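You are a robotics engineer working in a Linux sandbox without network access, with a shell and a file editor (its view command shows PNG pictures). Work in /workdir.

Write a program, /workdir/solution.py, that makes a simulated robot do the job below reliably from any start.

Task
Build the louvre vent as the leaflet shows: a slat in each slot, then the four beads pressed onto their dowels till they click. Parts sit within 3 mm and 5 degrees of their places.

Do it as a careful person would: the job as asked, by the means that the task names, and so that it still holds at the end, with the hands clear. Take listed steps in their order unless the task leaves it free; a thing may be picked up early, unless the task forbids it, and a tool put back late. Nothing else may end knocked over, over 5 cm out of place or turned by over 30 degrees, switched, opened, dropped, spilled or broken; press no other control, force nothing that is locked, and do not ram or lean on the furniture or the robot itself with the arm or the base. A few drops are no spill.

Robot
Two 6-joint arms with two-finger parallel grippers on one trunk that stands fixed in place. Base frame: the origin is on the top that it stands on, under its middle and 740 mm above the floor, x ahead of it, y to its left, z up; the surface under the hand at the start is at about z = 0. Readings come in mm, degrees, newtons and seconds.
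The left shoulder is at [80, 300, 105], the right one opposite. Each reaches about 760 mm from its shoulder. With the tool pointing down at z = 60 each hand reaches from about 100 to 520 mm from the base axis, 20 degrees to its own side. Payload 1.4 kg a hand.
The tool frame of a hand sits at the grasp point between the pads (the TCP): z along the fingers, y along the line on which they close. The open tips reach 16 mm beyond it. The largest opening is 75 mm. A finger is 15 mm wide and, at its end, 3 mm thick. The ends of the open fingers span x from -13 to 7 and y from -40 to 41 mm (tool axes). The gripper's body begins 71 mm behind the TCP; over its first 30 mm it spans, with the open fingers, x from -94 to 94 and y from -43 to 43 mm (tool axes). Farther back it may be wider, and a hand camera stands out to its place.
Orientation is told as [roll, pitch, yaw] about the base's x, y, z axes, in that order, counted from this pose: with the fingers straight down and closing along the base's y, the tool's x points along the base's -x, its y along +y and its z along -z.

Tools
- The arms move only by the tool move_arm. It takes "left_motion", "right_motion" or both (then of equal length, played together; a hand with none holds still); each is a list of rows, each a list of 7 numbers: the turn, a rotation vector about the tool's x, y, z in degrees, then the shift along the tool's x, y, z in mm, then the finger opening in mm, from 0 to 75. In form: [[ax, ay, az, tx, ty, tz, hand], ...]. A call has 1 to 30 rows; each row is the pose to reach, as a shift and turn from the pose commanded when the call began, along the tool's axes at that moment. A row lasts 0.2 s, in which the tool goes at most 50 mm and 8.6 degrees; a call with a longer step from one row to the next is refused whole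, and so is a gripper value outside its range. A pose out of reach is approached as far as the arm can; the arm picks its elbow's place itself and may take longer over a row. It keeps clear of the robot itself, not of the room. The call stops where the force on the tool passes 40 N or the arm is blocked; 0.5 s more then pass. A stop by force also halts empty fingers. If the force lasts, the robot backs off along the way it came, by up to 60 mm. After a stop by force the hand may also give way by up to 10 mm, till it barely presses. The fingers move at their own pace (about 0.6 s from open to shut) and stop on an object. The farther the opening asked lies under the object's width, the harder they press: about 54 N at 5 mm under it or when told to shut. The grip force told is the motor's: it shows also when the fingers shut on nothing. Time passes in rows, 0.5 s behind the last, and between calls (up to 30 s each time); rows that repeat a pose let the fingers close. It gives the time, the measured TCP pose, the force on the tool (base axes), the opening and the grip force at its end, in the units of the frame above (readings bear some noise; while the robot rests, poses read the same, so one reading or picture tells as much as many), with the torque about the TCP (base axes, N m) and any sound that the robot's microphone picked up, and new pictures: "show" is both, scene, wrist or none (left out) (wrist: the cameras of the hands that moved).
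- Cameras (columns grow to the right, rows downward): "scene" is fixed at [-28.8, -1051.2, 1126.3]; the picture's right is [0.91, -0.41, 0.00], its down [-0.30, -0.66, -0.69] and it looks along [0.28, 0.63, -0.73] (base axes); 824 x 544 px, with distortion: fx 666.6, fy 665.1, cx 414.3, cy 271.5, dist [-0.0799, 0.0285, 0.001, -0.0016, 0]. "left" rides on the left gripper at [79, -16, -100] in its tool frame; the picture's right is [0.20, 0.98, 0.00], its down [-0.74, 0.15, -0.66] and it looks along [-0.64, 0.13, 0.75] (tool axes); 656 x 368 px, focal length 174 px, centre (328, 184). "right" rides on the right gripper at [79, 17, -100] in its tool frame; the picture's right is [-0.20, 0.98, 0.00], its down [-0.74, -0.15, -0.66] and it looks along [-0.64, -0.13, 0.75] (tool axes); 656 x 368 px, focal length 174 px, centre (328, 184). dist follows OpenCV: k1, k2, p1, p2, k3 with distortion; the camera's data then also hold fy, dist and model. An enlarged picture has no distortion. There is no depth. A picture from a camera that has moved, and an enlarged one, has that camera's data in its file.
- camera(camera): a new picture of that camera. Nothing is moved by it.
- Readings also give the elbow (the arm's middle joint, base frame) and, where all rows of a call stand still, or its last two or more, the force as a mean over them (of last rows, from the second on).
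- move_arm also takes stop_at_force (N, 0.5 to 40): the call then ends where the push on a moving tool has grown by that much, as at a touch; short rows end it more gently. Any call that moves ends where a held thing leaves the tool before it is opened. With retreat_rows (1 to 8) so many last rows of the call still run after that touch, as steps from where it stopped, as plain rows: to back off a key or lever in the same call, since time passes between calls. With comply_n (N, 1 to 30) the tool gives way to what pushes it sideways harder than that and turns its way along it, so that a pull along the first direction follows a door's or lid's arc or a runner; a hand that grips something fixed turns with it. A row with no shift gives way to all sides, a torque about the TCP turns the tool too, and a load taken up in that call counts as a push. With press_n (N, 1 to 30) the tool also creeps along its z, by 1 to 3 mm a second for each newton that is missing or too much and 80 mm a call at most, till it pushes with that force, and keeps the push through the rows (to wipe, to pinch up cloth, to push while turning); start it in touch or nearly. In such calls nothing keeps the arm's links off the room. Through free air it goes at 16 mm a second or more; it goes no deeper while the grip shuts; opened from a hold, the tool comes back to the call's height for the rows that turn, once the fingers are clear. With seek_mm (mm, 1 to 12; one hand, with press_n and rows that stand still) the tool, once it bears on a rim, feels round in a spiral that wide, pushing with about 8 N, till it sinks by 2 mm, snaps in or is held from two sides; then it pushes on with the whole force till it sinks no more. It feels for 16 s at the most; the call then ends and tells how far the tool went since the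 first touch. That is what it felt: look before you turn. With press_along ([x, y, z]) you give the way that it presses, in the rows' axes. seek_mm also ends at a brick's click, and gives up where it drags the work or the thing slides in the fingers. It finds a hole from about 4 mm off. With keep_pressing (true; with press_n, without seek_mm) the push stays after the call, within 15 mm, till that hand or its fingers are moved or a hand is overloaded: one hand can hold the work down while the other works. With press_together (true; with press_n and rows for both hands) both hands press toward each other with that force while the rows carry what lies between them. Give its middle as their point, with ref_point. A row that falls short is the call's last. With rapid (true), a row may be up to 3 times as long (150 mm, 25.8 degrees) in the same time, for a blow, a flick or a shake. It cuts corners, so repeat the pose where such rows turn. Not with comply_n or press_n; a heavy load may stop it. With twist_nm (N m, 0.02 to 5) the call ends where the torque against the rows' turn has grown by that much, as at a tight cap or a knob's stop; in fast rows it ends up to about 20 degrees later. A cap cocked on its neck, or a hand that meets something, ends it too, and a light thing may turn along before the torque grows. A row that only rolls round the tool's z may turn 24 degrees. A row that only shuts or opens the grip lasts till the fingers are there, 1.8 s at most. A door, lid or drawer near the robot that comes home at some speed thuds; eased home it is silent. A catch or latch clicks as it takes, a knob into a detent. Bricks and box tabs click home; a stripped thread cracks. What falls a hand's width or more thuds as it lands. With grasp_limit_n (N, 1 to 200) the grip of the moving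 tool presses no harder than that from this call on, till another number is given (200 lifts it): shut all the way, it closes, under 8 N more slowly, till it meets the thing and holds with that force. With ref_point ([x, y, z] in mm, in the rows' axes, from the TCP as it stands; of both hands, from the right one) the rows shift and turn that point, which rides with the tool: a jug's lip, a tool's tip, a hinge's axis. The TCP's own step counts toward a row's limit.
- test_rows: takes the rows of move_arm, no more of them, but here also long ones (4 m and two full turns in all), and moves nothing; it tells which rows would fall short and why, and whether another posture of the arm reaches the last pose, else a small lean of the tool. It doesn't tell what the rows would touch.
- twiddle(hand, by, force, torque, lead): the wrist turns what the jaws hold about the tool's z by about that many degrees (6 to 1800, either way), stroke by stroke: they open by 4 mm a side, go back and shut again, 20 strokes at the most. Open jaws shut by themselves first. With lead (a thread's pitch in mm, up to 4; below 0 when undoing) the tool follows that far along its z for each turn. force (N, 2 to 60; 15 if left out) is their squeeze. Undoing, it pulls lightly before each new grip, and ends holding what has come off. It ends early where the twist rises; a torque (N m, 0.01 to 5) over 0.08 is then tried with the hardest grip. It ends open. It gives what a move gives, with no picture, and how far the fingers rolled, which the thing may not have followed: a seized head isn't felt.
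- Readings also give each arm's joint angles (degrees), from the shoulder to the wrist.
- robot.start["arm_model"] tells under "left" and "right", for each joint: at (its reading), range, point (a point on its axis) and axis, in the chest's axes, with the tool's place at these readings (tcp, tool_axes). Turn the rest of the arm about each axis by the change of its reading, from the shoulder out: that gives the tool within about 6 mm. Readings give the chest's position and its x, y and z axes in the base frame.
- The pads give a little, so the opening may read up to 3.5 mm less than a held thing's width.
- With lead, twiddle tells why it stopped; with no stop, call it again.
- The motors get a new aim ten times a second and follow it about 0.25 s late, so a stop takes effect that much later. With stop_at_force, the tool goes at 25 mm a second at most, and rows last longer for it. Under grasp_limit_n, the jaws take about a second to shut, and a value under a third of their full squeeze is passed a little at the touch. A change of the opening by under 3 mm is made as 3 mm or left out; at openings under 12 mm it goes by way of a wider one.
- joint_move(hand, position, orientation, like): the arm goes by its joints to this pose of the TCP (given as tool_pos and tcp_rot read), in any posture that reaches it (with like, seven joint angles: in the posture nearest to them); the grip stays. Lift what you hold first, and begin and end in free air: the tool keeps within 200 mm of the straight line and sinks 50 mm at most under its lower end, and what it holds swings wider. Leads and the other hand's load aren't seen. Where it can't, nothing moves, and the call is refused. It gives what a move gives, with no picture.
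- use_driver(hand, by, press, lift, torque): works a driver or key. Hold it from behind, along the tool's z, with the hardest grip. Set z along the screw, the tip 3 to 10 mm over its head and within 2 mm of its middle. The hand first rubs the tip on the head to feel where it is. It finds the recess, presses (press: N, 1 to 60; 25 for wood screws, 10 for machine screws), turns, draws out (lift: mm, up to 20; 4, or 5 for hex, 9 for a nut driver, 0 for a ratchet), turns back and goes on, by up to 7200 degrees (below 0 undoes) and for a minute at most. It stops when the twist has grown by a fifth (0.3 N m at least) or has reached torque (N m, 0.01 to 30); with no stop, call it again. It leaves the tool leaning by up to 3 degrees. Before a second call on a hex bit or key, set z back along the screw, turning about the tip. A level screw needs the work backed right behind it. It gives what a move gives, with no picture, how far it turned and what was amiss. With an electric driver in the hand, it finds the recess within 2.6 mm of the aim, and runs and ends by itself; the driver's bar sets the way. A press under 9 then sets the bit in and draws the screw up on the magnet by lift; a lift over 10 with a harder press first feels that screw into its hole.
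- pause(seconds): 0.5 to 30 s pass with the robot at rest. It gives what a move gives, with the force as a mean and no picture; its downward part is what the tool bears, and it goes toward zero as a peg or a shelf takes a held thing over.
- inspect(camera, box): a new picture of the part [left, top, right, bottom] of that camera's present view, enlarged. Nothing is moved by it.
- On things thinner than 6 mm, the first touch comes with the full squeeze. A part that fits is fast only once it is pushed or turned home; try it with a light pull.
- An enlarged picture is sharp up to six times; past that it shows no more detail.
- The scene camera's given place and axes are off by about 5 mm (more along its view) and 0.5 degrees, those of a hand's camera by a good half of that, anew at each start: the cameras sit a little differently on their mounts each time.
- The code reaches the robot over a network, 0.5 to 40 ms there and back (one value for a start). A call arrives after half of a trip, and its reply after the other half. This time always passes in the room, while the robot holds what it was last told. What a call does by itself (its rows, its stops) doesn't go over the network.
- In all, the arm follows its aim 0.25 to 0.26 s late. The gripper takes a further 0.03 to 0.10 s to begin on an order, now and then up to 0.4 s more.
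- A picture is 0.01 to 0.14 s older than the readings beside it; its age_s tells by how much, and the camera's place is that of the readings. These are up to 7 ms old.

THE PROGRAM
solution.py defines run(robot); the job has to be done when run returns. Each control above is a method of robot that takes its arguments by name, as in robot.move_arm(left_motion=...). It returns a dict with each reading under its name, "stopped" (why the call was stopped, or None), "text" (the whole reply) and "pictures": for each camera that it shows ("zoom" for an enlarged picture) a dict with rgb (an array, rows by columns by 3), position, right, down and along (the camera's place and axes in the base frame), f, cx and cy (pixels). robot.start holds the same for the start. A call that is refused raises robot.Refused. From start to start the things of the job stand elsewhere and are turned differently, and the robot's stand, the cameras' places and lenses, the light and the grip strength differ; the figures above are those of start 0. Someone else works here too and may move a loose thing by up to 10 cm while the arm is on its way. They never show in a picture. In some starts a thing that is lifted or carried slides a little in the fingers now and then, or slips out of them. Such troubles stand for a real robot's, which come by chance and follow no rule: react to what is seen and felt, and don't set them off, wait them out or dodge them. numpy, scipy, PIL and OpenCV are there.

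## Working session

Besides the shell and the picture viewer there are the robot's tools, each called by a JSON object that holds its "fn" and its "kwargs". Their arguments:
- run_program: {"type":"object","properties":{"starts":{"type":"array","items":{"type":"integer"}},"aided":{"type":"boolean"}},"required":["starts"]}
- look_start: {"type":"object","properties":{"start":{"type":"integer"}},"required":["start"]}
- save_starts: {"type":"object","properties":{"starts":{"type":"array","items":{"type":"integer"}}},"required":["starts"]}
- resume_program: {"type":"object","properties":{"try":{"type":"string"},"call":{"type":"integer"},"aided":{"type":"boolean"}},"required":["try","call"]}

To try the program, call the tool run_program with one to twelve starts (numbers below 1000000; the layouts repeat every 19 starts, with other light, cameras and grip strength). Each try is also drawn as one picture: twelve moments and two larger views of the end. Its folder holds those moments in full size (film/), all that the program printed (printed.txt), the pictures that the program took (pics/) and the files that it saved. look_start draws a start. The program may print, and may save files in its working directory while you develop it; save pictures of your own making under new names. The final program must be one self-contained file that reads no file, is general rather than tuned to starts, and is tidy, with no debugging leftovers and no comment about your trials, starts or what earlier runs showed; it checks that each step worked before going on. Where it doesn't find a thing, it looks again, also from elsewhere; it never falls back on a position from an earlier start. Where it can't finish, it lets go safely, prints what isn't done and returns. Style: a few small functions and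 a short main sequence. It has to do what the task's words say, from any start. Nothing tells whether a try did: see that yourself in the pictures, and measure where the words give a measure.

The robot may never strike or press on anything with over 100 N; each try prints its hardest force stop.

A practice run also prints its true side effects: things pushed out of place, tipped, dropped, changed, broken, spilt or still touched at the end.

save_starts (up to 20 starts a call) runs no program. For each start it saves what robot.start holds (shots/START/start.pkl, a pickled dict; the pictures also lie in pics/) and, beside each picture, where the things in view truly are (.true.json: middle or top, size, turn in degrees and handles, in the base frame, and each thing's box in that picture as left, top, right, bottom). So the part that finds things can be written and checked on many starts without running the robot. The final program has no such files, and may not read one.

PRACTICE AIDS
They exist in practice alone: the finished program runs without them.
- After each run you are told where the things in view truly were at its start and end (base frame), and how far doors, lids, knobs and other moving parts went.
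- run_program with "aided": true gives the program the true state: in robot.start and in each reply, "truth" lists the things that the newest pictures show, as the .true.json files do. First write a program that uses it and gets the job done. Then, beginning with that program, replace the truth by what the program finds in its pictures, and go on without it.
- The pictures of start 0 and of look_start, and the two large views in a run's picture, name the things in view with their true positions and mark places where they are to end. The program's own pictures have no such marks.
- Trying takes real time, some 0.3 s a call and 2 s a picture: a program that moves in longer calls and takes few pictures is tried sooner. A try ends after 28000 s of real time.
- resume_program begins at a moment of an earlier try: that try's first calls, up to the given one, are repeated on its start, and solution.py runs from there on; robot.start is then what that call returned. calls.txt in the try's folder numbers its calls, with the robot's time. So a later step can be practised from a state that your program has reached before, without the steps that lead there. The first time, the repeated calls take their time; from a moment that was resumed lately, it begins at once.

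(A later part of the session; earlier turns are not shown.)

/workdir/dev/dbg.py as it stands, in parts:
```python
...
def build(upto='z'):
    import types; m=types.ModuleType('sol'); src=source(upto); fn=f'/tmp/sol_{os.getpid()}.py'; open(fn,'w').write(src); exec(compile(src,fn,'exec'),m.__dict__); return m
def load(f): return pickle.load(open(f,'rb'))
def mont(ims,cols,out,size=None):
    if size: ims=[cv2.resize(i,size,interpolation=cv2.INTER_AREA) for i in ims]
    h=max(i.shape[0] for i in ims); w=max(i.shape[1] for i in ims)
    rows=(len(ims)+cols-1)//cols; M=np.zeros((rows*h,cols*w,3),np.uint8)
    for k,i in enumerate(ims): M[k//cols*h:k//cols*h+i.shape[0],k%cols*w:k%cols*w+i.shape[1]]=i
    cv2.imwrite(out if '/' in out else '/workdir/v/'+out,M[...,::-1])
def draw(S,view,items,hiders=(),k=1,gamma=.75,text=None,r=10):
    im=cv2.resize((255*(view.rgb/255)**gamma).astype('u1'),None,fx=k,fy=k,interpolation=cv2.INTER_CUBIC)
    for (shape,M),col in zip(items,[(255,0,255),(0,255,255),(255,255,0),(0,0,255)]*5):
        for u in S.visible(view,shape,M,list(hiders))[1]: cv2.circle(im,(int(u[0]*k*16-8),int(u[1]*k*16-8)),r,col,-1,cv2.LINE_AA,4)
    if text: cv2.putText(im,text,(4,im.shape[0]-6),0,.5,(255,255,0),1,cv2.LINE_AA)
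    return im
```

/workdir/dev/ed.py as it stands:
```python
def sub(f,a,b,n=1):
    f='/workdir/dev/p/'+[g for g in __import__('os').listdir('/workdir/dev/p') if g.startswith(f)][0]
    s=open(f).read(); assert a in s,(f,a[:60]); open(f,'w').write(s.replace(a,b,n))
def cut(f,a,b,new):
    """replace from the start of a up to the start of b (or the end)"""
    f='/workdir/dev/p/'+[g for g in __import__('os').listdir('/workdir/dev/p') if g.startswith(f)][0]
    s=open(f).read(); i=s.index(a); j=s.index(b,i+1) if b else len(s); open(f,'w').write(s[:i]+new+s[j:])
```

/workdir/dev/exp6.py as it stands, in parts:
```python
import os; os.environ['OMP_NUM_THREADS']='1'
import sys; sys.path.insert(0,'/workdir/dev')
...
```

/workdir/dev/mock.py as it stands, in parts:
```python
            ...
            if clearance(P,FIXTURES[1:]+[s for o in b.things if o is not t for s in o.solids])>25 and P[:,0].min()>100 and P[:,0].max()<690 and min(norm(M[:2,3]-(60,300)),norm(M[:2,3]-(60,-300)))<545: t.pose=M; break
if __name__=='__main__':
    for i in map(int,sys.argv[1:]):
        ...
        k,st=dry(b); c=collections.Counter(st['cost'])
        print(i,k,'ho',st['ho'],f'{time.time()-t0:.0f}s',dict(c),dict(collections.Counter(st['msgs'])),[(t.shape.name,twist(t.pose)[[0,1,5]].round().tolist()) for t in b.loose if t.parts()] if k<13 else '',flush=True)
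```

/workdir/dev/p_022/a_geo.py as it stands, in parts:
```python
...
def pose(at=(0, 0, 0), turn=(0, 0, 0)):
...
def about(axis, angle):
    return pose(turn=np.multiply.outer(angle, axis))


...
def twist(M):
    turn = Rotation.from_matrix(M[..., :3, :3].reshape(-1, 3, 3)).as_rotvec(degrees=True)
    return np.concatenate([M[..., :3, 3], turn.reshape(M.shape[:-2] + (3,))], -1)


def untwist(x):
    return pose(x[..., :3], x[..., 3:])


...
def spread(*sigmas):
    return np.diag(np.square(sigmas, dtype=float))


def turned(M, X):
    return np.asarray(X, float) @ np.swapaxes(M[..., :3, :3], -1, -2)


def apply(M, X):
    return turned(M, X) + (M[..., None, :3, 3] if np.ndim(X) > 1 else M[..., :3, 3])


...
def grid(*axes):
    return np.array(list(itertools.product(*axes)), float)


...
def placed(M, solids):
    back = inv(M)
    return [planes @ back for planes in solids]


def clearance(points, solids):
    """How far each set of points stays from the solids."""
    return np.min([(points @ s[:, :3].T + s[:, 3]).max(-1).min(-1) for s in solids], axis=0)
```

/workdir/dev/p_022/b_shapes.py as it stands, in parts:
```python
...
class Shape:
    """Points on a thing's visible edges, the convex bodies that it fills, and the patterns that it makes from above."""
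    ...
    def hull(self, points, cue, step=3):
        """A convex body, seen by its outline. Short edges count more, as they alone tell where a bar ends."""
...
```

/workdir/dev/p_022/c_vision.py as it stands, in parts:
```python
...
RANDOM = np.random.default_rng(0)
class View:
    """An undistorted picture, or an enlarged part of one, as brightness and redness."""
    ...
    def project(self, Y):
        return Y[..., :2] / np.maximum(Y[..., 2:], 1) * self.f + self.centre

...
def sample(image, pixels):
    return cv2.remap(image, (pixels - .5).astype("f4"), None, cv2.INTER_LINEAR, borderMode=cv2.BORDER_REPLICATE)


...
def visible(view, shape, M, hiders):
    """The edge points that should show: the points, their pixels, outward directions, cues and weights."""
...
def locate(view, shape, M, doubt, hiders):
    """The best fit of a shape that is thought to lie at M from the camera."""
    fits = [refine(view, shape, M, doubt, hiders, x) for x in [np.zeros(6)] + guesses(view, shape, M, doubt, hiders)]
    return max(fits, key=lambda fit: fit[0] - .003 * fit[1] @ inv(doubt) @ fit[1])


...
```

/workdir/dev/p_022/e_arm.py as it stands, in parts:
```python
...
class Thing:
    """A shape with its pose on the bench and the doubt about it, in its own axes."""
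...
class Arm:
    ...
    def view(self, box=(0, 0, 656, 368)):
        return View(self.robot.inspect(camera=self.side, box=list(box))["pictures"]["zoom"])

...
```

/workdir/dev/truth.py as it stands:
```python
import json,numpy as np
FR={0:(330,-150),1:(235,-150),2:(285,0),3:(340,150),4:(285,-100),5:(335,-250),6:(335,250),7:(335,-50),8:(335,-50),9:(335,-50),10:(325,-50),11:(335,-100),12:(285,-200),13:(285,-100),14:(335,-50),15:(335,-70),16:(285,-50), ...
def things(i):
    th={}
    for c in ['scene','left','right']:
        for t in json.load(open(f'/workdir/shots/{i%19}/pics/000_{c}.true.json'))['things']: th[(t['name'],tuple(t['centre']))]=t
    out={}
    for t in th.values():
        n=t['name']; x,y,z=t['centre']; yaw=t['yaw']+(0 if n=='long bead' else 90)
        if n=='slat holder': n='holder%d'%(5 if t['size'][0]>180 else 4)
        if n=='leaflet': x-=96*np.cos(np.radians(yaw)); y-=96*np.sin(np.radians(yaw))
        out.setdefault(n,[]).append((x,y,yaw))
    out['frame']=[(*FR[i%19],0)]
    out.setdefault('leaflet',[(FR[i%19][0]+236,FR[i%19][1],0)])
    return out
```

{"fn": "run_program", "kwargs": {"starts": [43,51,40,44], "aided": true}}

```text
start 43: the program ran to its end; ended at 845 s after 388 calls; force stops 0; side effects: none; picture: runs/023_start43/film.png
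truly, at the start (base frame, mm): louvre slat middle [335.0, 222.0, 28.0], turned -106.0 degrees; louvre slat middle [323.0, 182.0, 28.0], turned -106.0 degrees; louvre slat middle [312.0, 141.0, 28.0], turned -106.0 degrees; louvre slat middle [300.0, 101.0, 28.0], turned -106.0 degrees; louvre slat middle [289.0, 61.0, 28.0], turned -106.0 degrees; louvre slat middle [177.0, -521.0, 28.0], turned -63.0 degrees; louvre slat middle [196.0, -558.0, 28.0], turned -63.0 degrees; louvre slat middle [215.0, -595.0, 28.0], turned -63.0 degrees; louvre slat middle [234.0, -633.0, 28.0], turned -63.0 degrees; long bead middle [475.0, -151.0, 6.0], turned -94.0 degrees; short bead middle [550.0, 173.0, 6.0], turned -137.0 degrees; long bead middle [533.0, -250.0, 6.0], turned -90.0 degrees; short bead middle [505.0, -569.0, 6.0], turned 72.0 degrees; slat holder middle [312.0, 141.0, 11.0], turned -106.0 degrees; leaflet middle [665.0, -260.0, 133.0], turned -91.0 degrees; slat holder middle [205.0, -577.0, 11.0], turned -63.0 degrees
truly, at the end (base frame, mm): louvre slat middle [335.0, 224.0, 28.0], turned -105.0 degrees; louvre slat middle [357.0, 1.0, 3.0], turned -9.0 degrees; louvre slat middle [336.0, -350.0, 46.0], turned -85.0 degrees; louvre slat middle [350.0, -310.0, 24.0], turned -69.0 degrees; louvre slat middle [291.0, 61.0, 28.0], turned -105.0 degrees; louvre slat middle [335.0, -384.0, 20.0], turned -90.0 degrees; louvre slat middle [199.0, -561.0, 28.0], turned -63.0 degrees; louvre slat middle [335.0, -350.0, 20.0], turned -90.0 degrees; louvre slat middle [286.0, -482.0, 3.0], turned 101.0 degrees; long bead middle [490.0, -161.0, 30.0], turned -114.0 degrees; short bead middle [550.0, 173.0, 6.0], turned -137.0 degrees; long bead middle [533.0,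 -250.0, 6.0], turned -90.0 degrees; short bead middle [332.0, -437.0, 52.0], turned 88.0 degrees; slat holder middle [207.0, -580.0, 11.0], turned -63.0 degrees; leaflet middle [665.0, -260.0, 133.0], turned -91.0 degrees
drag short bead [ 509. -574.    6.    0.    0.  -18.]
 meant [ 474. -513.    6.    0.    0.  -18.]
 found [ 508. -571.    6.    0.    0.  -18.] True
6 seat the slat didn't go in
8 lift the holder is not where it was
388 679

start 51: the program ran to its end; ended at 1030 s after 434 calls; force stops 0; side effects: none; picture: runs/023_start51/film.png
truly, at the start (base frame, mm): louvre slat middle [271.0, 337.0, 28.0], turned -99.0 degrees; louvre slat middle [264.0, 295.0, 28.0], turned -99.0 degrees; louvre slat middle [258.0, 254.0, 28.0], turned -99.0 degrees; louvre slat middle [251.0, 212.0, 28.0], turned -99.0 degrees; louvre slat middle [244.0, 171.0, 28.0], turned -99.0 degrees; louvre slat middle [200.0, -393.0, 28.0], turned -96.0 degrees; louvre slat middle [195.0, -435.0, 28.0], turned -96.0 degrees; louvre slat middle [190.0, -476.0, 28.0], turned -96.0 degrees; louvre slat middle [186.0, -518.0, 28.0], turned -96.0 degrees; long bead middle [428.0, -195.0, 6.0], turned -89.0 degrees; short bead middle [548.0, 197.0, 6.0], turned -49.0 degrees; long bead middle [484.0, -83.0, 6.0], turned -89.0 degrees; short bead middle [405.0, -500.0, 6.0], turned 57.0 degrees; slat holder middle [258.0, 254.0, 11.0], turned -99.0 degrees; leaflet middle [614.0, -126.0, 133.0], turned -88.0 degrees; slat holder middle [193.0, -455.0, 11.0], turned -96.0 degrees
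truly, at the end (base frame, mm): louvre slat middle [314.0, 11.0, 28.0], turned -120.0 degrees; louvre slat middle [288.0, -205.0, 45.0], turned 98.0 degrees; louvre slat middle [303.0, -156.0, 23.0], turned 90.0 degrees; louvre slat middle [252.0, 211.0, 28.0], turned -99.0 degrees; louvre slat middle [278.0, 36.0, 25.0], turned 0.0 degrees; louvre slat middle [198.0, -396.0, 28.0], turned -95.0 degrees; louvre slat middle [285.0, -234.0, 20.0], turned -90.0 degrees; louvre slat middle [188.0, -494.0, 25.0], turned 86.0 degrees; louvre slat middle [285.0, -200.0, 20.0], turned -90.0 degrees; long bead middle [428.0, -195.0, 6.0], turned -89.0 degrees; short bead middle [503.0, 215.0, 6.0], turned -64.0 degrees; long bead middle [467.0, -76.0, 6.0], turned -89.0 degrees; short bead middle [285.0, -272.0, 52.0], turned 89.0 degrees; slat holder middle [193.0, -458.0, 11.0], turned -96.0 degrees; slat holder middle [258.0, 252.0, 11.0], turned -99.0 degrees; leaflet middle [614.0, -126.0, 133.0], turned -89.0 degrees
drag short bead [556. 166.   6.   0.   0.  40.]
 meant [495. 201.   6.   0.   0.  40.]
 found [497. 188.   6.   0.   0.  24.] True
6 seat the slat didn't go in
434 1008

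start 40: the program ran to its end; ended at 734 s after 360 calls; force stops 0; side effects: none; picture: runs/023_start40/film.png
truly, at the start (base frame, mm): louvre slat middle [256.0, 434.0, 28.0], turned -101.0 degrees; louvre slat middle [248.0, 393.0, 28.0], turned -101.0 degrees; louvre slat middle [240.0, 351.0, 28.0], turned -101.0 degrees; louvre slat middle [232.0, 310.0, 28.0], turned -101.0 degrees; louvre slat middle [224.0, 269.0, 28.0], turned -101.0 degrees; louvre slat middle [302.0, -302.0, 28.0], turned -126.0 degrees; louvre slat middle [278.0, -335.0, 28.0], turned -126.0 degrees; louvre slat middle [253.0, -369.0, 28.0], turned -126.0 degrees; louvre slat middle [228.0, -403.0, 28.0], turned -126.0 degrees; long bead middle [431.0, -56.0, 6.0], turned -90.0 degrees; short bead middle [389.0, 539.0, 6.0], turned -72.0 degrees; long bead middle [478.0, -14.0, 6.0], turned -88.0 degrees; short bead middle [515.0, -343.0, 6.0], turned 61.0 degrees; slat holder middle [265.0, -352.0, 11.0], turned -126.0 degrees; slat holder middle [240.0, 351.0, 11.0], turned -101.0 degrees; leaflet middle [618.0, -1.0, 133.0], turned -89.0 degrees
truly, at the end (base frame, mm): louvre slat middle [283.0, -100.0, 47.0], turned 98.0 degrees; louvre slat middle [298.0, -74.0, 26.0], turned 120.0 degrees; louvre slat middle [240.0, 352.0, 28.0], turned -101.0 degrees; louvre slat middle [267.0, 132.0, 27.0], turned 0.0 degrees; louvre slat middle [224.0, 270.0, 28.0], turned -101.0 degrees; louvre slat middle [285.0, -134.0, 20.0], turned -90.0 degrees; louvre slat middle [277.0, -333.0, 28.0], turned -127.0 degrees; louvre slat middle [285.0, -100.0, 20.0], turned -90.0 degrees; louvre slat middle [274.0, -281.0, 40.0], turned -102.0 degrees; long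 bead middle [407.0, -28.0, 40.0], turned 132.0 degrees; short bead middle [389.0, 539.0, 6.0], turned -72.0 degrees; long bead middle [482.0, -35.0, 6.0], turned -88.0 degrees; short bead middle [285.0, -177.0, 47.0], turned 90.0 degrees; slat holder middle [266.0, -351.0, 11.0], turned -127.0 degrees; slat holder middle [240.0, 353.0, 11.0], turned -101.0 degrees; leaflet middle [621.0, -2.0, 133.0], turned -89.0 degrees
drag long bead [467.  -1.   6.   0.   0. -88.]
 meant [467. -36.   6.   0.   0. -88.]
 found [471. -22.   6.   0.   0. -88.] True
6 seat the slat didn't go in
360 601

start 44: the program ran to its end; ended at 617 s after 314 calls; force stops 0; side effects: none; picture: runs/023_start44/film.png
truly, at the start (base frame, mm): louvre slat middle [245.0, 679.0, 28.0], turned -74.0 degrees; louvre slat middle [257.0, 639.0, 28.0], turned -74.0 degrees; louvre slat middle [269.0, 599.0, 28.0], turned -74.0 degrees; louvre slat middle [280.0, 558.0, 28.0], turned -74.0 degrees; louvre slat middle [292.0, 518.0, 28.0], turned -74.0 degrees; louvre slat middle [188.0, -29.0, 28.0], turned -84.0 degrees; louvre slat middle [193.0, -71.0, 28.0], turned -84.0 degrees; louvre slat middle [197.0, -112.0, 28.0], turned -84.0 degrees; louvre slat middle [202.0, -154.0, 28.0], turned -84.0 degrees; long bead middle [466.0, 192.0, 6.0], turned 93.0 degrees; short bead middle [534.0, 551.0, 6.0], turned -82.0 degrees; long bead middle [533.0, 250.0, 6.0], turned -90.0 degrees; short bead middle [444.0, -90.0, 6.0], turned 149.0 degrees; leaflet middle [666.0, 247.0, 133.0], turned -91.0 degrees; slat holder middle [195.0, -92.0, 11.0], turned -84.0 degrees; slat holder middle [269.0, 599.0, 11.0], turned -74.0 degrees
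truly, at the end (base frame, mm): louvre slat middle [331.0, 376.0, 43.0], turned 103.0 degrees; louvre slat middle [257.0, 639.0, 28.0], turned -74.0 degrees; louvre slat middle [335.0, 160.0, 50.0], turned -92.0 degrees; louvre slat middle [354.0, 189.0, 24.0], turned -88.0 degrees; louvre slat middle [289.0, 518.0, 28.0], turned -74.0 degrees; louvre slat middle [335.0, 116.0, 20.0], turned -90.0 degrees; louvre slat middle [192.0, -68.0, 28.0], turned -83.0 degrees; louvre slat middle [335.0, 150.0, 20.0], turned -90.0 degrees; louvre slat middle [284.0, 5.0, 3.0], turned 77.0 degrees; long bead middle [471.0, 240.0, 36.0], turned 123.0 degrees; short bead middle [530.0, 544.0, 6.0], turned -82.0 degrees; long bead middle [533.0, 250.0, 6.0], turned -90.0 degrees; short bead middle [335.0, 73.0, 47.0], turned 90.0 degrees; slat holder middle [195.0, -89.0, 11.0], turned -84.0 degrees; leaflet middle [666.0, 247.0, 133.0], turned -91.0 degrees
drag short bead [525. 540.   6.   0.   0.   8.]
 meant [490. 480.   6.   0.   0.   8.]
 found [521. 533.   6.   0.   0.   8.] True
6 seat the slat didn't go in
8 lift the holder is not where it was
314 476
```

```bash
cd /workdir/dev; cat > drops.py <<'E'
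import os; os.environ['OMP_NUM_THREADS']='1'
from dbg import *
S=build()
def all_drops(pat='023*'):
    for f in sorted(glob.glob(f'/workdir/runs/{pat}/drop*.pkl')):
        d=load(f); d['id']=f.split('_start')[1].replace('/drop','-')[:-4]
        d['views']=[(S.View({**p,'rgb':cv2.imdecode(p['rgb'],1)}),cam,hid) for p,cam,hid in d['views']]
        T=[]
        for n,e,s,M in d['things']:
            sh=S.Shape(n); sh.edges,sh.solids=e,s; T.append(S.Thing(sh,M))
        d['things']=T; yield d
if __name__=='__main__':
    ims=[]
    for d in all_drops():
        v,cam,_=d['views'][0]; im=draw(S,v,[],k=1)[0:230,150:490].copy(); cv2.putText(im,d['id']+' '+d['tag']+' z%d'%d['last'][2,3],(4,224),0,.5,(255,255,0),1,cv2.LINE_AA); ims.append(im)
    mont(ims,5,'a.png')
E
python3 drops.py
```

```text
(no output)
```

View /workdir/v/a.png

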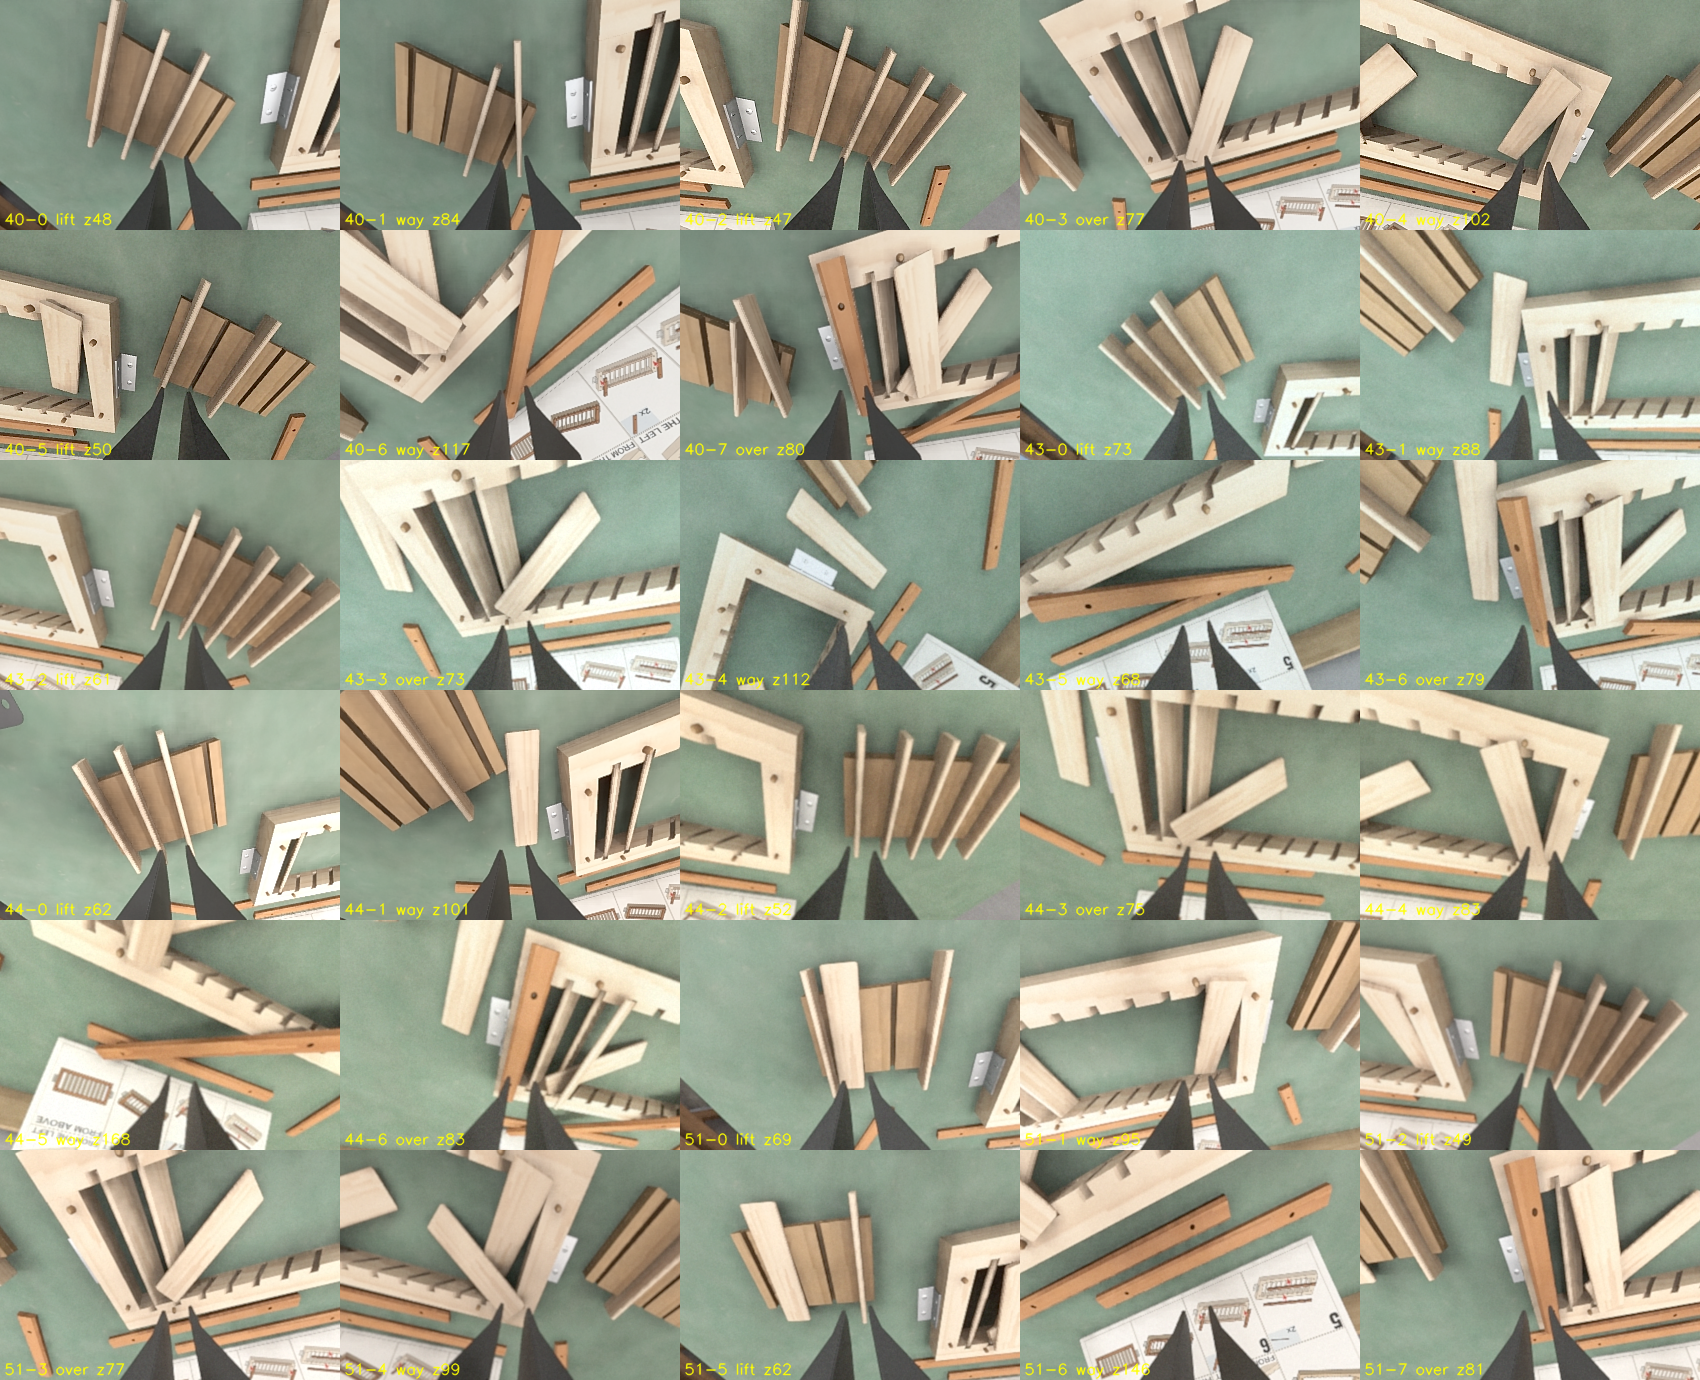

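```bash
cd /workdir/dev; cat > t18.py <<'E'
from drops import *
import truth
globals().update({k:v for k,v in S.__dict__.items() if not k.startswith('__')})
SH={s.name:s for s in (SLAT,LONG_BEAD,SHORT_BEAD)}
def outline(shape,n=10):
    """box edges: points, direction, two face normals"""
    b=Shape('x').hull(grid(SIDES,SIDES,SIDES)*shape.half,ANY,step=n); return b.edges
def edge_maps(view,known):
    gy,gx=np.gradient(cv2.GaussianBlur(view.tone,(0,0),.8),axis=(0,1))
    z=(((gx+1j*gy)*(1,2.5)/(view.tone[...,:1]+20))**2).sum(-1)
    z=z/(abs(z)+.02**2)
    mask=np.ones(z.shape,'u1')
    for u in known.astype(int): cv2.circle(mask,tuple(map(int,u)),2,0,-1)
    return np.dstack([z.real*mask,z.imag*mask]).astype('f4')
def landings(things,thing,view,camera,hand,N=30000):
    solids=[s for t in things for s in t.solids]; hiders=hand+placed(inv(camera),solids)
    known=np.concatenate([visible(view,t.shape,inv(camera)@t.pose,hiders)[1] for t in things])
    Z=edge_maps(view,known); E=outline(thing.shape,max(8,thing.shape.half[0]/8))
    yaw0=np.degrees(np.arctan2(thing.pose[1,0],thing.pose[0,0]))
    r=RANDOM.normal(size=(N,6)); x=r*(35,35,15,8,10,35)+(*thing.pose[:2,3],28,0,0,yaw0)
    x[:,3]+=RANDOM.choice([0,90,90,45,135],N)
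    def poses(x): return pose(x[:,:3])@about(EZ,x[:,5])@about(EY,x[:,4])@about(EX,x[:,3])
    def score(x,blur):
        M=inv(camera)@poses(x); Y=apply(M,E['at']); ray=Y
        seen=((turned(M,E['face'])*Y).sum(-1)*(turned(M,E['back'])*Y).sum(-1)<0)*E['weight']*E['length']**.5
        u=view.project(Y); w=view.project(Y+turned(M,E['way']))-u; w=w[...,0]+1j*w[...,1]; w=-w*w/(abs(w)**2+1e-6)
        z=sample(cv2.GaussianBlur(Z,(0,0),blur),u)
        return ((z[...,0]*w.real+z[...,1]*w.imag)*seen).sum(1)/seen.sum(1)
    for blur,keep,k,sig in (3.5,300,40,1),(2,100,60,.5),(1,40,0,0):
        s=score(x,blur); P=poses(x); s[np.min([ (apply(P,np.outer((-1,1),thing.shape.half*EX))[...,2]).min(1)],0)<-3]=-1
        o=np.argsort(-s); key=np.rint(x[o][:,[0,1,5]]/(12,12,10)); first=np.sort(np.unique(key,axis=0,return_index=True)[1]); x=x[o[first[:keep]]]
        if k: x=np.r_[x,np.tile(x,(k,1))+RANDOM.normal(size=(k*len(x),6))*np.array((4,4,6,8,4,2.5))*sig]
    P=[M for M in poses(x) if (clearance(apply(M,np.linspace(-.9,.9,11)[:,None]*thing.shape.half*EX)[:,None],solids)<0).mean()<.3][:8]
    for M in P:
        doubt=spread(3,3,3,8,3,3); s,xx,left=locate(view,thing.shape,inv(camera)@M,doubt,hand)
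        yield s,M@untwist(xx)
def check(d,M):
    st=int(d['id'].split('-')[0]); fr=[t for t in d['things'] if t.shape.name=='frame'][0]; off=fr.pose[:3,3]-(*truth.FR[st%19],0); yaw=np.degrees(np.arctan2(M[1,0],M[0,0]))
    R=pose((*truth.FR[st%19],0))@about(EZ,round(twist(fr.pose)[5]/180)*180)@inv(fr.pose); M=R@M
    T=[t for t in d['truth'].values() if d['shape'] in t['name'] and 'holder' not in t['name']]
    t=min(T,key=lambda t:norm(M[:3,3]-t['centre'])); e=M[:3,3]-t['centre']
    return norm(e),e,t
if __name__=='__main__':
    ims=[]
    for d in all_drops():
        if len(sys.argv)>1 and d['id'] not in sys.argv[1:]: continue
        th=Thing(SH[d['shape']],d['last']); out=[]; t0=time.time()
        for k,(v,cam,hand) in enumerate(d['views']):
            L=sorted(landings(d['things'],th,v,cam,hand),key=lambda a:-a[0])
            if L: n,e,t=check(d,L[0][1]); out.append(f"{L[0][0]:.2f}/{n:4.1f}")
            if k==0:
                im=draw(S,v,[(th.shape,inv(cam)@L[0][1])] if L else [],hand,k=1)[0:230,150:490].copy(); cv2.putText(im,d['id'],(4,224),0,.5,(255,255,0),1,cv2.LINE_AA); ims.append(im)
        print(d['id'],d['tag'],d['shape'],*out,f'{time.time()-t0:.0f}s',flush=True)
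    mont(ims,5,'a.png')
E
python3 t18.py
```

```text
40-0 lift slat 0.82/ 4.4 0.90/10.8 0.76/12.4 4s
40-1 way slat 0.88/ 8.8 0.89/ 1.9 0.88/42.1 4s
40-2 lift slat 0.83/34.9 0.86/ 5.9 0.87/ 8.9 4s
40-3 over slat 0.64/45.0 0.91/ 2.8 0.73/ 6.9 4s
40-4 way slat 0.79/ 9.1 0.76/ 4.4 0.83/ 3.1 5s
40-5 lift slat 0.89/ 9.2 0.84/14.9 0.89/ 8.4 5s
40-6 way long bead 0.82/ 9.7 0.84/ 4.7 0.66/ 3.7 5s
40-7 over short bead 0.74/10.0 0.69/ 3.4 0.76/13.9 5s
43-0 lift slat 0.90/13.4 0.84/ 9.4 0.79/19.3 5s
43-1 way slat 0.83/ 1.6 0.79/ 6.1 0.93/ 1.3 5s
43-2 lift slat 0.90/ 1.5 0.79/13.6 0.82/21.7 5s
43-3 over slat 0.87/ 1.9 0.85/ 3.3 0.71/15.8 5s
43-4 way slat 0.91/ 1.7 0.92/ 0.5 0.90/ 1.8 5s
43-5 way long bead 0.73/ 1.0 0.50/24.4 0.52/16.5 5s
43-6 over short bead 0.68/ 3.7 0.63/14.0 0.88/ 1.5 5s
44-0 lift slat 0.88/ 8.0 0.83/12.7 0.79/ 1.5 5s
44-1 way slat 0.92/ 6.3 0.92/ 4.7 0.87/ 1.0 5s
44-2 lift slat 0.81/ 0.8 0.80/ 8.3 0.88/ 5.8 5s
44-3 over slat 0.88/ 1.9 0.79/ 7.0 0.63/90.5 5s
44-4 way slat 0.72/ 5.0 0.63/36.6 0.64/17.6 5s
44-5 way long bead 0.68/ 5.9 0.63/ 1.4 0.80/36.5 5s
44-6 over short bead 0.58/11.4 0.57/ 5.6 0.43/99.8 5s
51-0 lift slat 0.85/ 1.8 0.85/ 3.8 0.80/ 9.5 5s
51-1 way slat 0.83/ 8.2 0.66/ 2.5 0.75/ 5.3 5s
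51-2 lift slat 0.82/27.6 0.80/ 6.9 0.83/22.1 5s
51-3 over slat 0.85/ 1.6 0.84/23.5 0.80/ 6.5 5s
51-4 way slat 0.71/ 6.6 0.65/ 8.8 0.77/69.3 5s
51-5 lift slat 0.88/ 1.0 0.86/ 7.9 0.80/ 5.7 4s
51-6 way long bead 0.72/34.8 0.90/30.5 0.88/11.1 4s
51-7 over short bead 0.20/50.7 0.81/ 3.0 0.76/ 1.9 4s
```

```bash
cd /workdir/dev; cat > t19.py <<'E'
from t18 import *
def strange(things,view,camera,hand):
    hiders=hand+placed(inv(camera),[s for t in things for s in t.solids])
    return edge_maps(view,np.concatenate([visible(view,t.shape,inv(camera)@t.pose,hiders)[1] for t in things]))
def land(things,thing,pics,N=20000):
    solids=[s for t in things for s in t.solids]; Zs=[strange(things,*p) for p in pics]; E=outline(thing.shape,max(10,thing.shape.half[0]/6))
    yaw0=np.degrees(np.arctan2(thing.pose[1,0],thing.pose[0,0]))
    x=RANDOM.normal(size=(N,6))*(30,30,12,6,10,30)+(*thing.pose[:2,3],28,0,0,yaw0); x[:,3]+=RANDOM.choice([0,0,90,90,45,135],N)
    def poses(x): return pose(x[:,:3])@about(EZ,x[:,5])@about(EY,x[:,4])@about(EX,x[:,3])
    def score(P,blur):
        tot=0
        for (view,camera,_),Z in zip(pics,Zs):
            M=inv(camera)@P; Y=apply(M,E['at'])
            seen=((turned(M,E['face'])*Y).sum(-1)*(turned(M,E['back'])*Y).sum(-1)<0)*E['weight']*E['length']**.5
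            u=view.project(Y); w=(view.project(Y+turned(M,E['way']))-u)@(1,1j); w=-w*w/(abs(w)**2+1e-6)
            z=sample(cv2.GaussianBlur(Z,(0,0),blur),u)
            tot=tot+((z[...,0]*w.real+z[...,1]*w.imag)*seen).sum(1)/seen.sum(1)
        return tot/len(pics)
    for blur,keep,k,sig in (5,300,30,1.5),(3,200,30,1),(2,80,50,.6),(1.3,30,100,.3),(.8,20,100,.15),(.6,6,0,0):
        P=poses(x); s=score(P,blur); o=np.argsort(-s)[:1500]; x,P,s=x[o],P[o],s[o]
        axis=apply(P,np.linspace(-.9,.9,9)[:,None]*thing.shape.half*EX)
        ok=(clearance(axis[:,:,None],solids+FIXTURES)<0).mean(1)<.3; x,s=x[ok],s[ok]
        first=np.sort(np.unique(np.rint(x/(8,8,8,30,10,8)/max(sig,.4)),axis=0,return_index=True)[1])[:keep]; x,s=x[first],s[first]
        if k: x=np.r_[x,np.tile(x,(k,1))+RANDOM.normal(size=(k*len(x),6))*np.array((4,4,5,8,4,2.5))*sig]
    out=[]
    for M0,s0 in zip(poses(x)[:3],s):
      for flip in ([0] if thing.shape is SLAT else [0,180]):
        M=M0@about(EX,flip); doubt=spread(2,2,2,5,1.5,1.5); sc=[]
        for view,camera,hand in pics*2:
            a,xx,left=locate(view,thing.shape,inv(camera)@M,doubt,hand); M=M@untwist(xx); doubt=left+spread(.7,.7,.7,.5,.3,.3); sc.append(a)
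        out.append((np.mean(sc[len(pics):]),M,s0))
    return sorted(out,key=lambda a:-a[0])
if __name__=='__main__':
    ims=[]
    for d in all_drops():
        if len(sys.argv)>1 and d['id'] not in sys.argv[1:]: continue
        th=Thing(SH[d['shape']],d['last']); t0=time.time(); L=land(d['things'],th,d['views']); n,e,t=check(d,L[0][1]); M=L[0][1]
        v,cam,hand=d['views'][0]
        im=draw(S,v,[(th.shape,inv(cam)@M)],hand,k=1)[0:230,150:490].copy(); cv2.putText(im,d['id'],(4,224),0,.5,(255,255,0),1,cv2.LINE_AA); ims.append(im)
        print(d['id'],d['tag'],d['shape'],f'{L[0][0]:.2f} {L[0][2]:.2f}',e.round(),'tilt',t['tilt'],round(np.degrees(np.arccos(M[2,2]))),f'{time.time()-t0:.0f}s',flush=True)
    mont(ims,5,'a.png')
E
python3 t19.py
```

```text
40-0 lift slat 0.75 0.83 [ 1. -1.  0.] tilt 3 2 2s
40-1 way slat 0.89 0.82 [ 1. -1.  0.] tilt 0 0 2s
40-2 lift slat 0.80 0.79 [ 0.  0. -1.] tilt 0 0 2s
40-3 over slat 0.82 0.71 [-0.  0. -0.] tilt 89 91 2s
40-4 way slat 0.78 0.80 [ 2. -0.  1.] tilt 96 85 2s
40-5 lift slat 0.82 0.82 [ 0.  1. -0.] tilt 0 0 2s
40-6 way long bead 0.54 0.66 [ 2. -2.  1.] tilt 14 143 3s
40-7 over short bead 0.76 0.69 [-0.  0. -1.] tilt 0 165 2s
43-0 lift slat 0.68 0.80 [-0. -2.  1.] tilt 0 2 2s
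43-1 way slat 0.85 0.89 [-0. -1.  2.] tilt 90 93 2s
43-2 lift slat 0.81 0.81 [ 1. -1.  2.] tilt 0 2 2s
43-3 over slat 0.86 0.79 [-0.  0.  1.] tilt 90 92 2s
43-4 way slat 0.90 0.97 [ 0. -0.  1.] tilt 90 90 2s
43-5 way long bead 0.67 0.72 [ 5.  7. -7.] tilt 9 150 2s
43-6 over short bead 0.85 0.89 [ 1.  0. -0.] tilt 38 38 2s
44-0 lift slat 0.78 0.81 [ 1. -0. -3.] tilt 0 1 2s
44-1 way slat 0.90 0.94 [ 0. -0.  1.] tilt 90 90 2s
44-2 lift slat 0.75 0.86 [0. 1. 1.] tilt 0 2 2s
44-3 over slat 0.83 0.69 [-0.  1.  1.] tilt 89 92 2s
44-4 way slat 0.59 0.56 [ 0. -1.  2.] tilt 90 96 2s
44-5 way long bead 0.71 0.71 [-1.  3. -1.] tilt 166 170 2s
44-6 over short bead 0.61 0.75 [0. 1. 1.] tilt 0 2 3s
51-0 lift slat 0.74 0.81 [-1. -2. -0.] tilt 90 91 2s
51-1 way slat 0.79 0.65 [2. 0. 0.] tilt 93 89 2s
51-2 lift slat 0.78 0.85 [2. 1. 2.] tilt 0 1 2s
51-3 over slat 0.89 0.76 [-1. -0.  1.] tilt 99 83 2s
51-4 way slat 0.71 0.63 [-0. -0.  0.] tilt 90 89 2s
51-5 lift slat 0.79 0.83 [ 0. -1.  0.] tilt 0 2 2s
51-6 way long bead 0.85 0.82 [ 1. -1. -1.] tilt 0 5 2s
51-7 over short bead 0.81 0.70 [0. 0. 0.] tilt 38 37 2s
```

```bash
cd /workdir/dev; cat > /tmp/e.py <<'E'
from ed import *
open('/workdir/dev/p/c_vision.py','a').write('''

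def strange_edges(view, known):
    """How clearly an edge shows at each pixel but the known ones, as a vector at twice the edge's angle."""
    down, right = np.gradient(cv2.GaussianBlur(view.tone, (0, 0), .8), axis=(0, 1))
    z = (((right + 1j * down) * (1, 2.5) / (view.tone[..., :1] + 20)) ** 2).sum(-1)
    mask = np.ones(z.shape, "u1")
    for pixel in known.astype(int).tolist():
        cv2.circle(mask, pixel, 2, 0, -1)
    z *= mask / (abs(z) + 4e-4)
    return np.dstack([z.real, z.imag]).astype("f4")


def outline_match(view, edge_map, edges, M):
    """For many poses before the camera, how well the outline that these edges make lies on the picture's edges."""
    Y = apply(M, edges["at"])
    eye = -turned(np.swapaxes(M, 1, 2), M[:, None, :3, 3]) - edges["at"]
    seen = (edges["face"] * eye).sum(-1) * (edges["back"] * eye).sum(-1) < 0
    pixels = view.project(Y)
    way = (view.project(Y + turned(M, edges["way"])) - pixels) @ (1, 1j)
    match = -(sample(edge_map, pixels) @ (1, -1j) * way ** 2).real / (abs(way) ** 2 + 1e-6)
    return (match * seen).sum(1) / (seen.sum(1) + 1)


def landings(shape, near, pictures, solids):
    """The poses around a place, clear of the solids, in which a bar best explains the strange edges in all pictures."""
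    def poses(x):
        return pose(x[:, :3]) @ about(EZ, x[:, 5]) @ about(EY, x[:, 4]) @ about(EX, x[:, 3])
    weight = shape.edges["weight"] * shape.edges["length"]
    edges = shape.edges[np.searchsorted(weight.cumsum(), np.linspace(0, weight.sum(), 160, endpoint=False))]
    x = RANDOM.normal((*near[:2, 3], 28, 0, 0, np.degrees(np.arctan2(near[1, 0], near[0, 0]))), (45, 45, 12, 6, 10, 35), (60000, 6))
    x[:, 3] += RANDOM.choice([0, 0, 0, 90, 90, -90, 45, -45, 180], len(x))
    for blur, keep, width in (5, 400, 1.5), (3, 250, 1), (2, 100, .6), (1.3, 40, .3), (.8, 20, .15), (.6, 4, 0):
        maps = [(view, cv2.GaussianBlur(edge_map, (0, 0), blur), inv(camera)) for view, camera, edge_map in pictures]
        score = np.concatenate([sum(outline_match(view, soft, edges, back @ M) for view, soft, back in maps)
                                for M in np.array_split(poses(x), 30)])
        x = x[np.argsort(-score)[:2000]]
        x = x[(clearance(apply(poses(x), np.linspace(-.9, .9, 9)[:, None] * shape.half * EX)[:, :, None], solids) < 0).mean(1) < .3]
        x = x[np.sort(np.unique(np.rint(x / (8, 8, 8, 30, 10, 8) / max(width, .4)), axis=0, return_index=True)[1])[:keep]]
        if width:
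            x = np.r_[x, RANDOM.normal(np.tile(x, (8000 // keep, 1)), width * np.array([4, 4, 5, 8, 4, 2.5]))]
    return poses(np.r_[x, x[:1] * (1, 1, 1, 0, 1, 1)])


def locate_in_all(shape, M, shots):
    """Fits a shape near M to several pictures in turn. Gives the share that fits and the pose."""
    doubt, scores = spread(2, 2, 2, 5, 1.5, 1.5), []
    for view, camera, hiders in shots * 2:
        score, x, left = locate(view, shape, inv(camera) @ M, doubt, hiders)
        M, doubt = M @ untwist(x), left + spread(.7, .7, .7, .5, .3, .3)
        scores.append(score)
    return np.mean(scores[len(shots):]), M
''')
E
PYTHONPATH=. python3 /tmp/e.py; cat > t20.py <<'E'
from t18 import *
def find(things,shape,near,views):
    solids=[s for t in things for s in t.solids]; shots=[(v,c,h+placed(inv(c),solids)) for v,c,h in views]
    pics=[(v,c,strange_edges(v,np.concatenate([visible(v,t.shape,inv(c)@t.pose,h)[1] for t in things]))) for v,c,h in shots]
    return max((locate_in_all(shape,M,shots) for M in landings(shape,near,pics,solids+FIXTURES)),key=lambda f:f[0]+.04*f[1][2,2])
if __name__=='__main__':
    rng=np.random.default_rng(0)
    for d in all_drops():
        if len(sys.argv)>1 and d['id'][:2] not in sys.argv[1:]: continue
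        sh=SH[d['shape']]; t0=time.time(); s,M=find(d['things'],sh,d['last'],d['views']); n,e,t=check(d,M); t1=time.time()-t0
        u=rng.uniform(0,360); s2,M2=find(d['things'],sh,pose(turned(about(EZ,u),70*EX))@d['last'],d['views'])
        s3,M3=find(d['things']+[Thing(sh,M)],sh,d['last'],d['views'])
        print(d['id'],d['shape'],f'{s:.2f}',e.round(),'tilt',t['tilt'],round(np.degrees(np.arccos(M[2,2]))),f'{t1:.0f}s | off {s2:.2f} {norm((M2-M)[:3,3]):.0f} | neg {s3:.2f} {check(d,M3)[0]:.0f}',flush=True)
E
(python3 t20.py 40 43 > /tmp/a.txt & python3 t20.py 44 51 > /tmp/b.txt; wait); cat /tmp/a.txt /tmp/b.txt
```

```text
Traceback (most recent call last):
  File "/workdir/dev/t20.py", line 10, in <module>
    sh=SH[d['shape']]; t0=time.time(); s,M=find(d['things'],sh,d['last'],d['views']); n,e,t=check(d,M); t1=time.time()-t0
                                           ~~~~^^^^^^^^^^^^^^^^^^^^^^^^^^^^^^^^^^^^^
  File "/workdir/dev/t20.py", line 5, in find
    return max((locate_in_all(shape,M,shots) for M in landings(shape,near,pics,solids+FIXTURES)),key=lambda f:f[0]+.04*f[1][2,2])
                                                      ~~~~~~~~^^^^^^^^^^^^^^^^^^^^^^^^^^^^^^^^^
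TypeError: landings() missing 1 required positional argument: 'hand'
Traceback (most recent call last):
  File "/workdir/dev/t20.py", line 10, in <module>
    sh=SH[d['shape']]; t0=time.time(); s,M=find(d['things'],sh,d['last'],d['views']); n,e,t=check(d,M); t1=time.time()-t0
                                           ~~~~^^^^^^^^^^^^^^^^^^^^^^^^^^^^^^^^^^^^^
  File "/workdir/dev/t20.py", line 5, in find
    return max((locate_in_all(shape,M,shots) for M in landings(shape,near,pics,solids+FIXTURES)),key=lambda f:f[0]+.04*f[1][2,2])
                                                      ~~~~~~~~^^^^^^^^^^^^^^^^^^^^^^^^^^^^^^^^^
TypeError: landings() missing 1 required positional argument: 'hand'
```

```bash
cd /workdir/dev; sed -i 's/for M in landings(/for M in S.landings(/' t20.py; (python3 t20.py 40 43 > /tmp/a.txt & python3 t20.py 44 51 > /tmp/b.txt; wait); cat /tmp/a.txt /tmp/b.txt
```

```text
40-0 slat 0.88 [ 1. -1.  0.] tilt 3 3 7s | off 0.88 0 | neg 0.26 20
40-1 slat 0.89 [ 1. -1.  0.] tilt 0 1 8s | off 0.89 0 | neg 0.85 1
40-2 slat 0.86 [ 0.  1. -1.] tilt 0 0 7s | off 0.86 0 | neg 0.35 18
40-3 slat 0.81 [-1.  0.  0.] tilt 89 88 7s | off 0.81 0 | neg 0.26 132
40-4 slat 0.78 [ 2. -0.  0.] tilt 96 95 7s | off 0.78 1 | neg 0.41 144
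40-5 slat 0.88 [ 0.  1. -0.] tilt 0 0 7s | off 0.88 0 | neg 0.84 1
40-6 long bead 0.84 [ 0.  0. -0.] tilt 14 13 8s | off 0.83 0 | neg 0.05 28
40-7 short bead 0.71 [0. 0. 1.] tilt 0 2 7s | off 0.70 0 | neg 0.26 111
43-0 slat 0.82 [ 0. -1.  1.] tilt 0 1 6s | off 0.82 0 | neg 0.42 26
43-1 slat 0.90 [-0. -1.  2.] tilt 90 90 7s | off 0.90 0 | neg 0.51 102
43-2 slat 0.84 [ 1. -0.  0.] tilt 0 1 6s | off 0.84 0 | neg 0.45 23
43-3 slat 0.86 [-0.  0.  1.] tilt 90 88 6s | off 0.86 0 | neg 0.31 131
43-4 slat 0.91 [ 0. -0.  1.] tilt 90 89 6s | off 0.91 0 | neg 0.69 8
43-5 long bead 0.76 [-0. -0. -1.] tilt 9 9 7s | off 0.75 1 | neg 0.69 18
43-6 short bead 0.84 [1. 0. 0.] tilt 38 36 6s | off 0.85 0 | neg 0.02 56
44-0 slat 0.83 [ 1. -0. -2.] tilt 0 1 8s | off 0.83 0 | neg 0.28 21
44-1 slat 0.91 [ 0. -0.  1.] tilt 90 90 8s | off 0.90 0 | neg 0.44 60
44-2 slat 0.84 [1. 0. 0.] tilt 0 1 8s | off 0.84 0 | neg 0.47 9
44-3 slat 0.83 [-1.  1.  1.] tilt 89 94 6s | off 0.83 0 | neg 0.74 28
44-4 slat 0.60 [ 0. -0.  2.] tilt 90 86 7s | off 0.60 0 | neg 0.71 1
44-5 long bead 0.65 [1. 1. 2.] tilt 166 12 7s | off 0.63 0 | neg 0.20 26
44-6 short bead 0.63 [0. 1. 1.] tilt 0 0 7s | off 0.59 0 | neg 0.21 89
51-0 slat 0.74 [-1. -2. -0.] tilt 90 93 7s | off 0.74 0 | neg 0.30 22
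51-1 slat 0.79 [ 2. -0.  0.] tilt 93 89 7s | off 0.78 0 | neg 0.36 10
51-2 slat 0.88 [2. 1. 2.] tilt 0 0 6s | off 0.88 0 | neg 0.60 3
51-3 slat 0.89 [-1. -0.  0.] tilt 99 83 6s | off 0.88 1 | neg 0.35 110
51-4 slat 0.72 [ 0. -0. -0.] tilt 90 88 7s | off 0.73 1 | neg 0.83 1
51-5 slat 0.85 [ 0. -1. -0.] tilt 0 1 6s | off 0.84 0 | neg 0.77 2
51-6 long bead 0.85 [ 1. -1. -1.] tilt 0 5 7s | off 0.85 0 | neg 0.04 36
51-7 short bead 0.81 [0. 0. 0.] tilt 38 38 6s | off 0.81 0 | neg 0.19 41
```

```bash
cd /workdir/dev; cat > /tmp/e.py <<'E'
from ed import *
sub('c','''    return poses(np.r_[x, x[:1] * (1, 1, 1, 0, 1, 1)])''','''    landings.s = score.max() / len(pictures)
    return [*poses(x), *poses(x[:1] * (1, 1, 1, 0, 1, 1)), *poses(x[:1]) @ about(EX, 180)]''')
E
PYTHONPATH=. python3 /tmp/e.py; cat > t21.py <<'E'
from t18 import *
def find(things,shape,near,views):
    solids=[s for t in things for s in t.solids]; shots=[(v,c,h+placed(inv(c),solids)) for v,c,h in views]
    pics=[(v,c,strange_edges(v,np.concatenate([visible(v,t.shape,inv(c)@t.pose,h)[1] for t in things]))) for v,c,h in shots]
    L=[locate_in_all(shape,M,shots) for M in S.landings(shape,near,pics,solids+FIXTURES)]
    return max(L,key=lambda f:f[0]+.02*f[1][2,2]),S.landings.s,L
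for d in all_drops():
    if len(sys.argv)>1 and d['id'][:2] not in sys.argv[1:]: continue
    sh=SH[d['shape']]; (s,M),m,L=find(d['things'],sh,d['last'],d['views']); n,e,t=check(d,M)
    (s3,M3),m3,_=find(d['things']+[Thing(sh,M)],sh,d['last'],d['views'])
    print(d['id'],f'{s:.2f} {m:.2f} neg {s3:.2f} {m3:.2f}',*([t['tilt'],[(round(a,2),round(np.degrees(np.arccos(M[2,2])))) for a,M in L]] if sh is not SLAT else []),flush=True)
E
(python3 t21.py 40 43 > /tmp/a.txt & python3 t21.py 44 51 > /tmp/b.txt; wait); cat /tmp/a.txt /tmp/b.txt | sed 's/np.float64//g; s/[()]//g'
```

```text
40-0 0.88 0.83 neg 0.26 0.53
40-1 0.88 0.82 neg 0.85 0.75
40-2 0.86 0.79 neg 0.44 0.49
40-3 0.81 0.71 neg 0.51 0.54
40-4 0.78 0.78 neg 0.43 0.40
40-5 0.88 0.82 neg 0.86 0.70
40-6 0.84 0.61 neg 0.55 0.45 14 [0.83, 13, 0.83, 11, 0.83, 13, 0.84, 15, 0.82, 11, 0.79, 168]
40-7 0.68 0.62 neg 0.45 0.44 0 [0.47, 59, 0.46, 53, 0.5, 64, 0.46, 59, 0.68, 1, 0.51, 122]
43-0 0.81 0.77 neg 0.43 0.53
43-1 0.89 0.87 neg 0.40 0.46
43-2 0.83 0.82 neg 0.45 0.50
43-3 0.86 0.76 neg 0.30 0.51
43-4 0.91 0.94 neg 0.71 0.70
43-5 0.71 0.66 neg 0.59 0.62 9 [0.71, 9, 0.7, 9, 0.71, 9, 0.7, 9, 0.71, 10, 0.69, 171]
43-6 0.84 0.79 neg 0.05 0.42 38 [0.84, 36, 0.84, 36, 0.84, 36, 0.84, 36, 0.52, 2, 0.78, 143]
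44-0 0.83 0.81 neg 0.28 0.50
44-1 0.90 0.91 neg 0.54 0.62
44-2 0.84 0.85 neg 0.44 0.49
44-3 0.83 0.64 neg 0.32 0.46
44-4 0.65 0.58 neg 0.71 0.51
44-5 0.73 0.61 neg 0.41 0.49 166 [0.62, 15, 0.62, 14, 0.61, 14, 0.62, 14, 0.57, 8, 0.73, 168]
44-6 0.60 0.67 neg 0.24 0.45 0 [0.58, 5, 0.6, 7, 0.59, 6, 0.58, 8, 0.59, 2, 0.63, 170]
51-0 0.77 0.80 neg 0.32 0.49
51-1 0.79 0.66 neg 0.33 0.43
51-2 0.88 0.85 neg 0.65 0.57
51-3 0.88 0.72 neg 0.42 0.57
51-4 0.73 0.63 neg 0.76 0.56
51-5 0.85 0.81 neg 0.77 0.67
51-6 0.85 0.77 neg 0.03 0.54 0 [0.85, 3, 0.84, 3, 0.84, 3, 0.84, 2, 0.85, 4, 0.84, 176]
51-7 0.81 0.66 neg 0.31 0.48 38 [0.81, 37, 0.81, 35, 0.81, 37, 0.81, 36, 0.55, 6, 0.73, 143]
```

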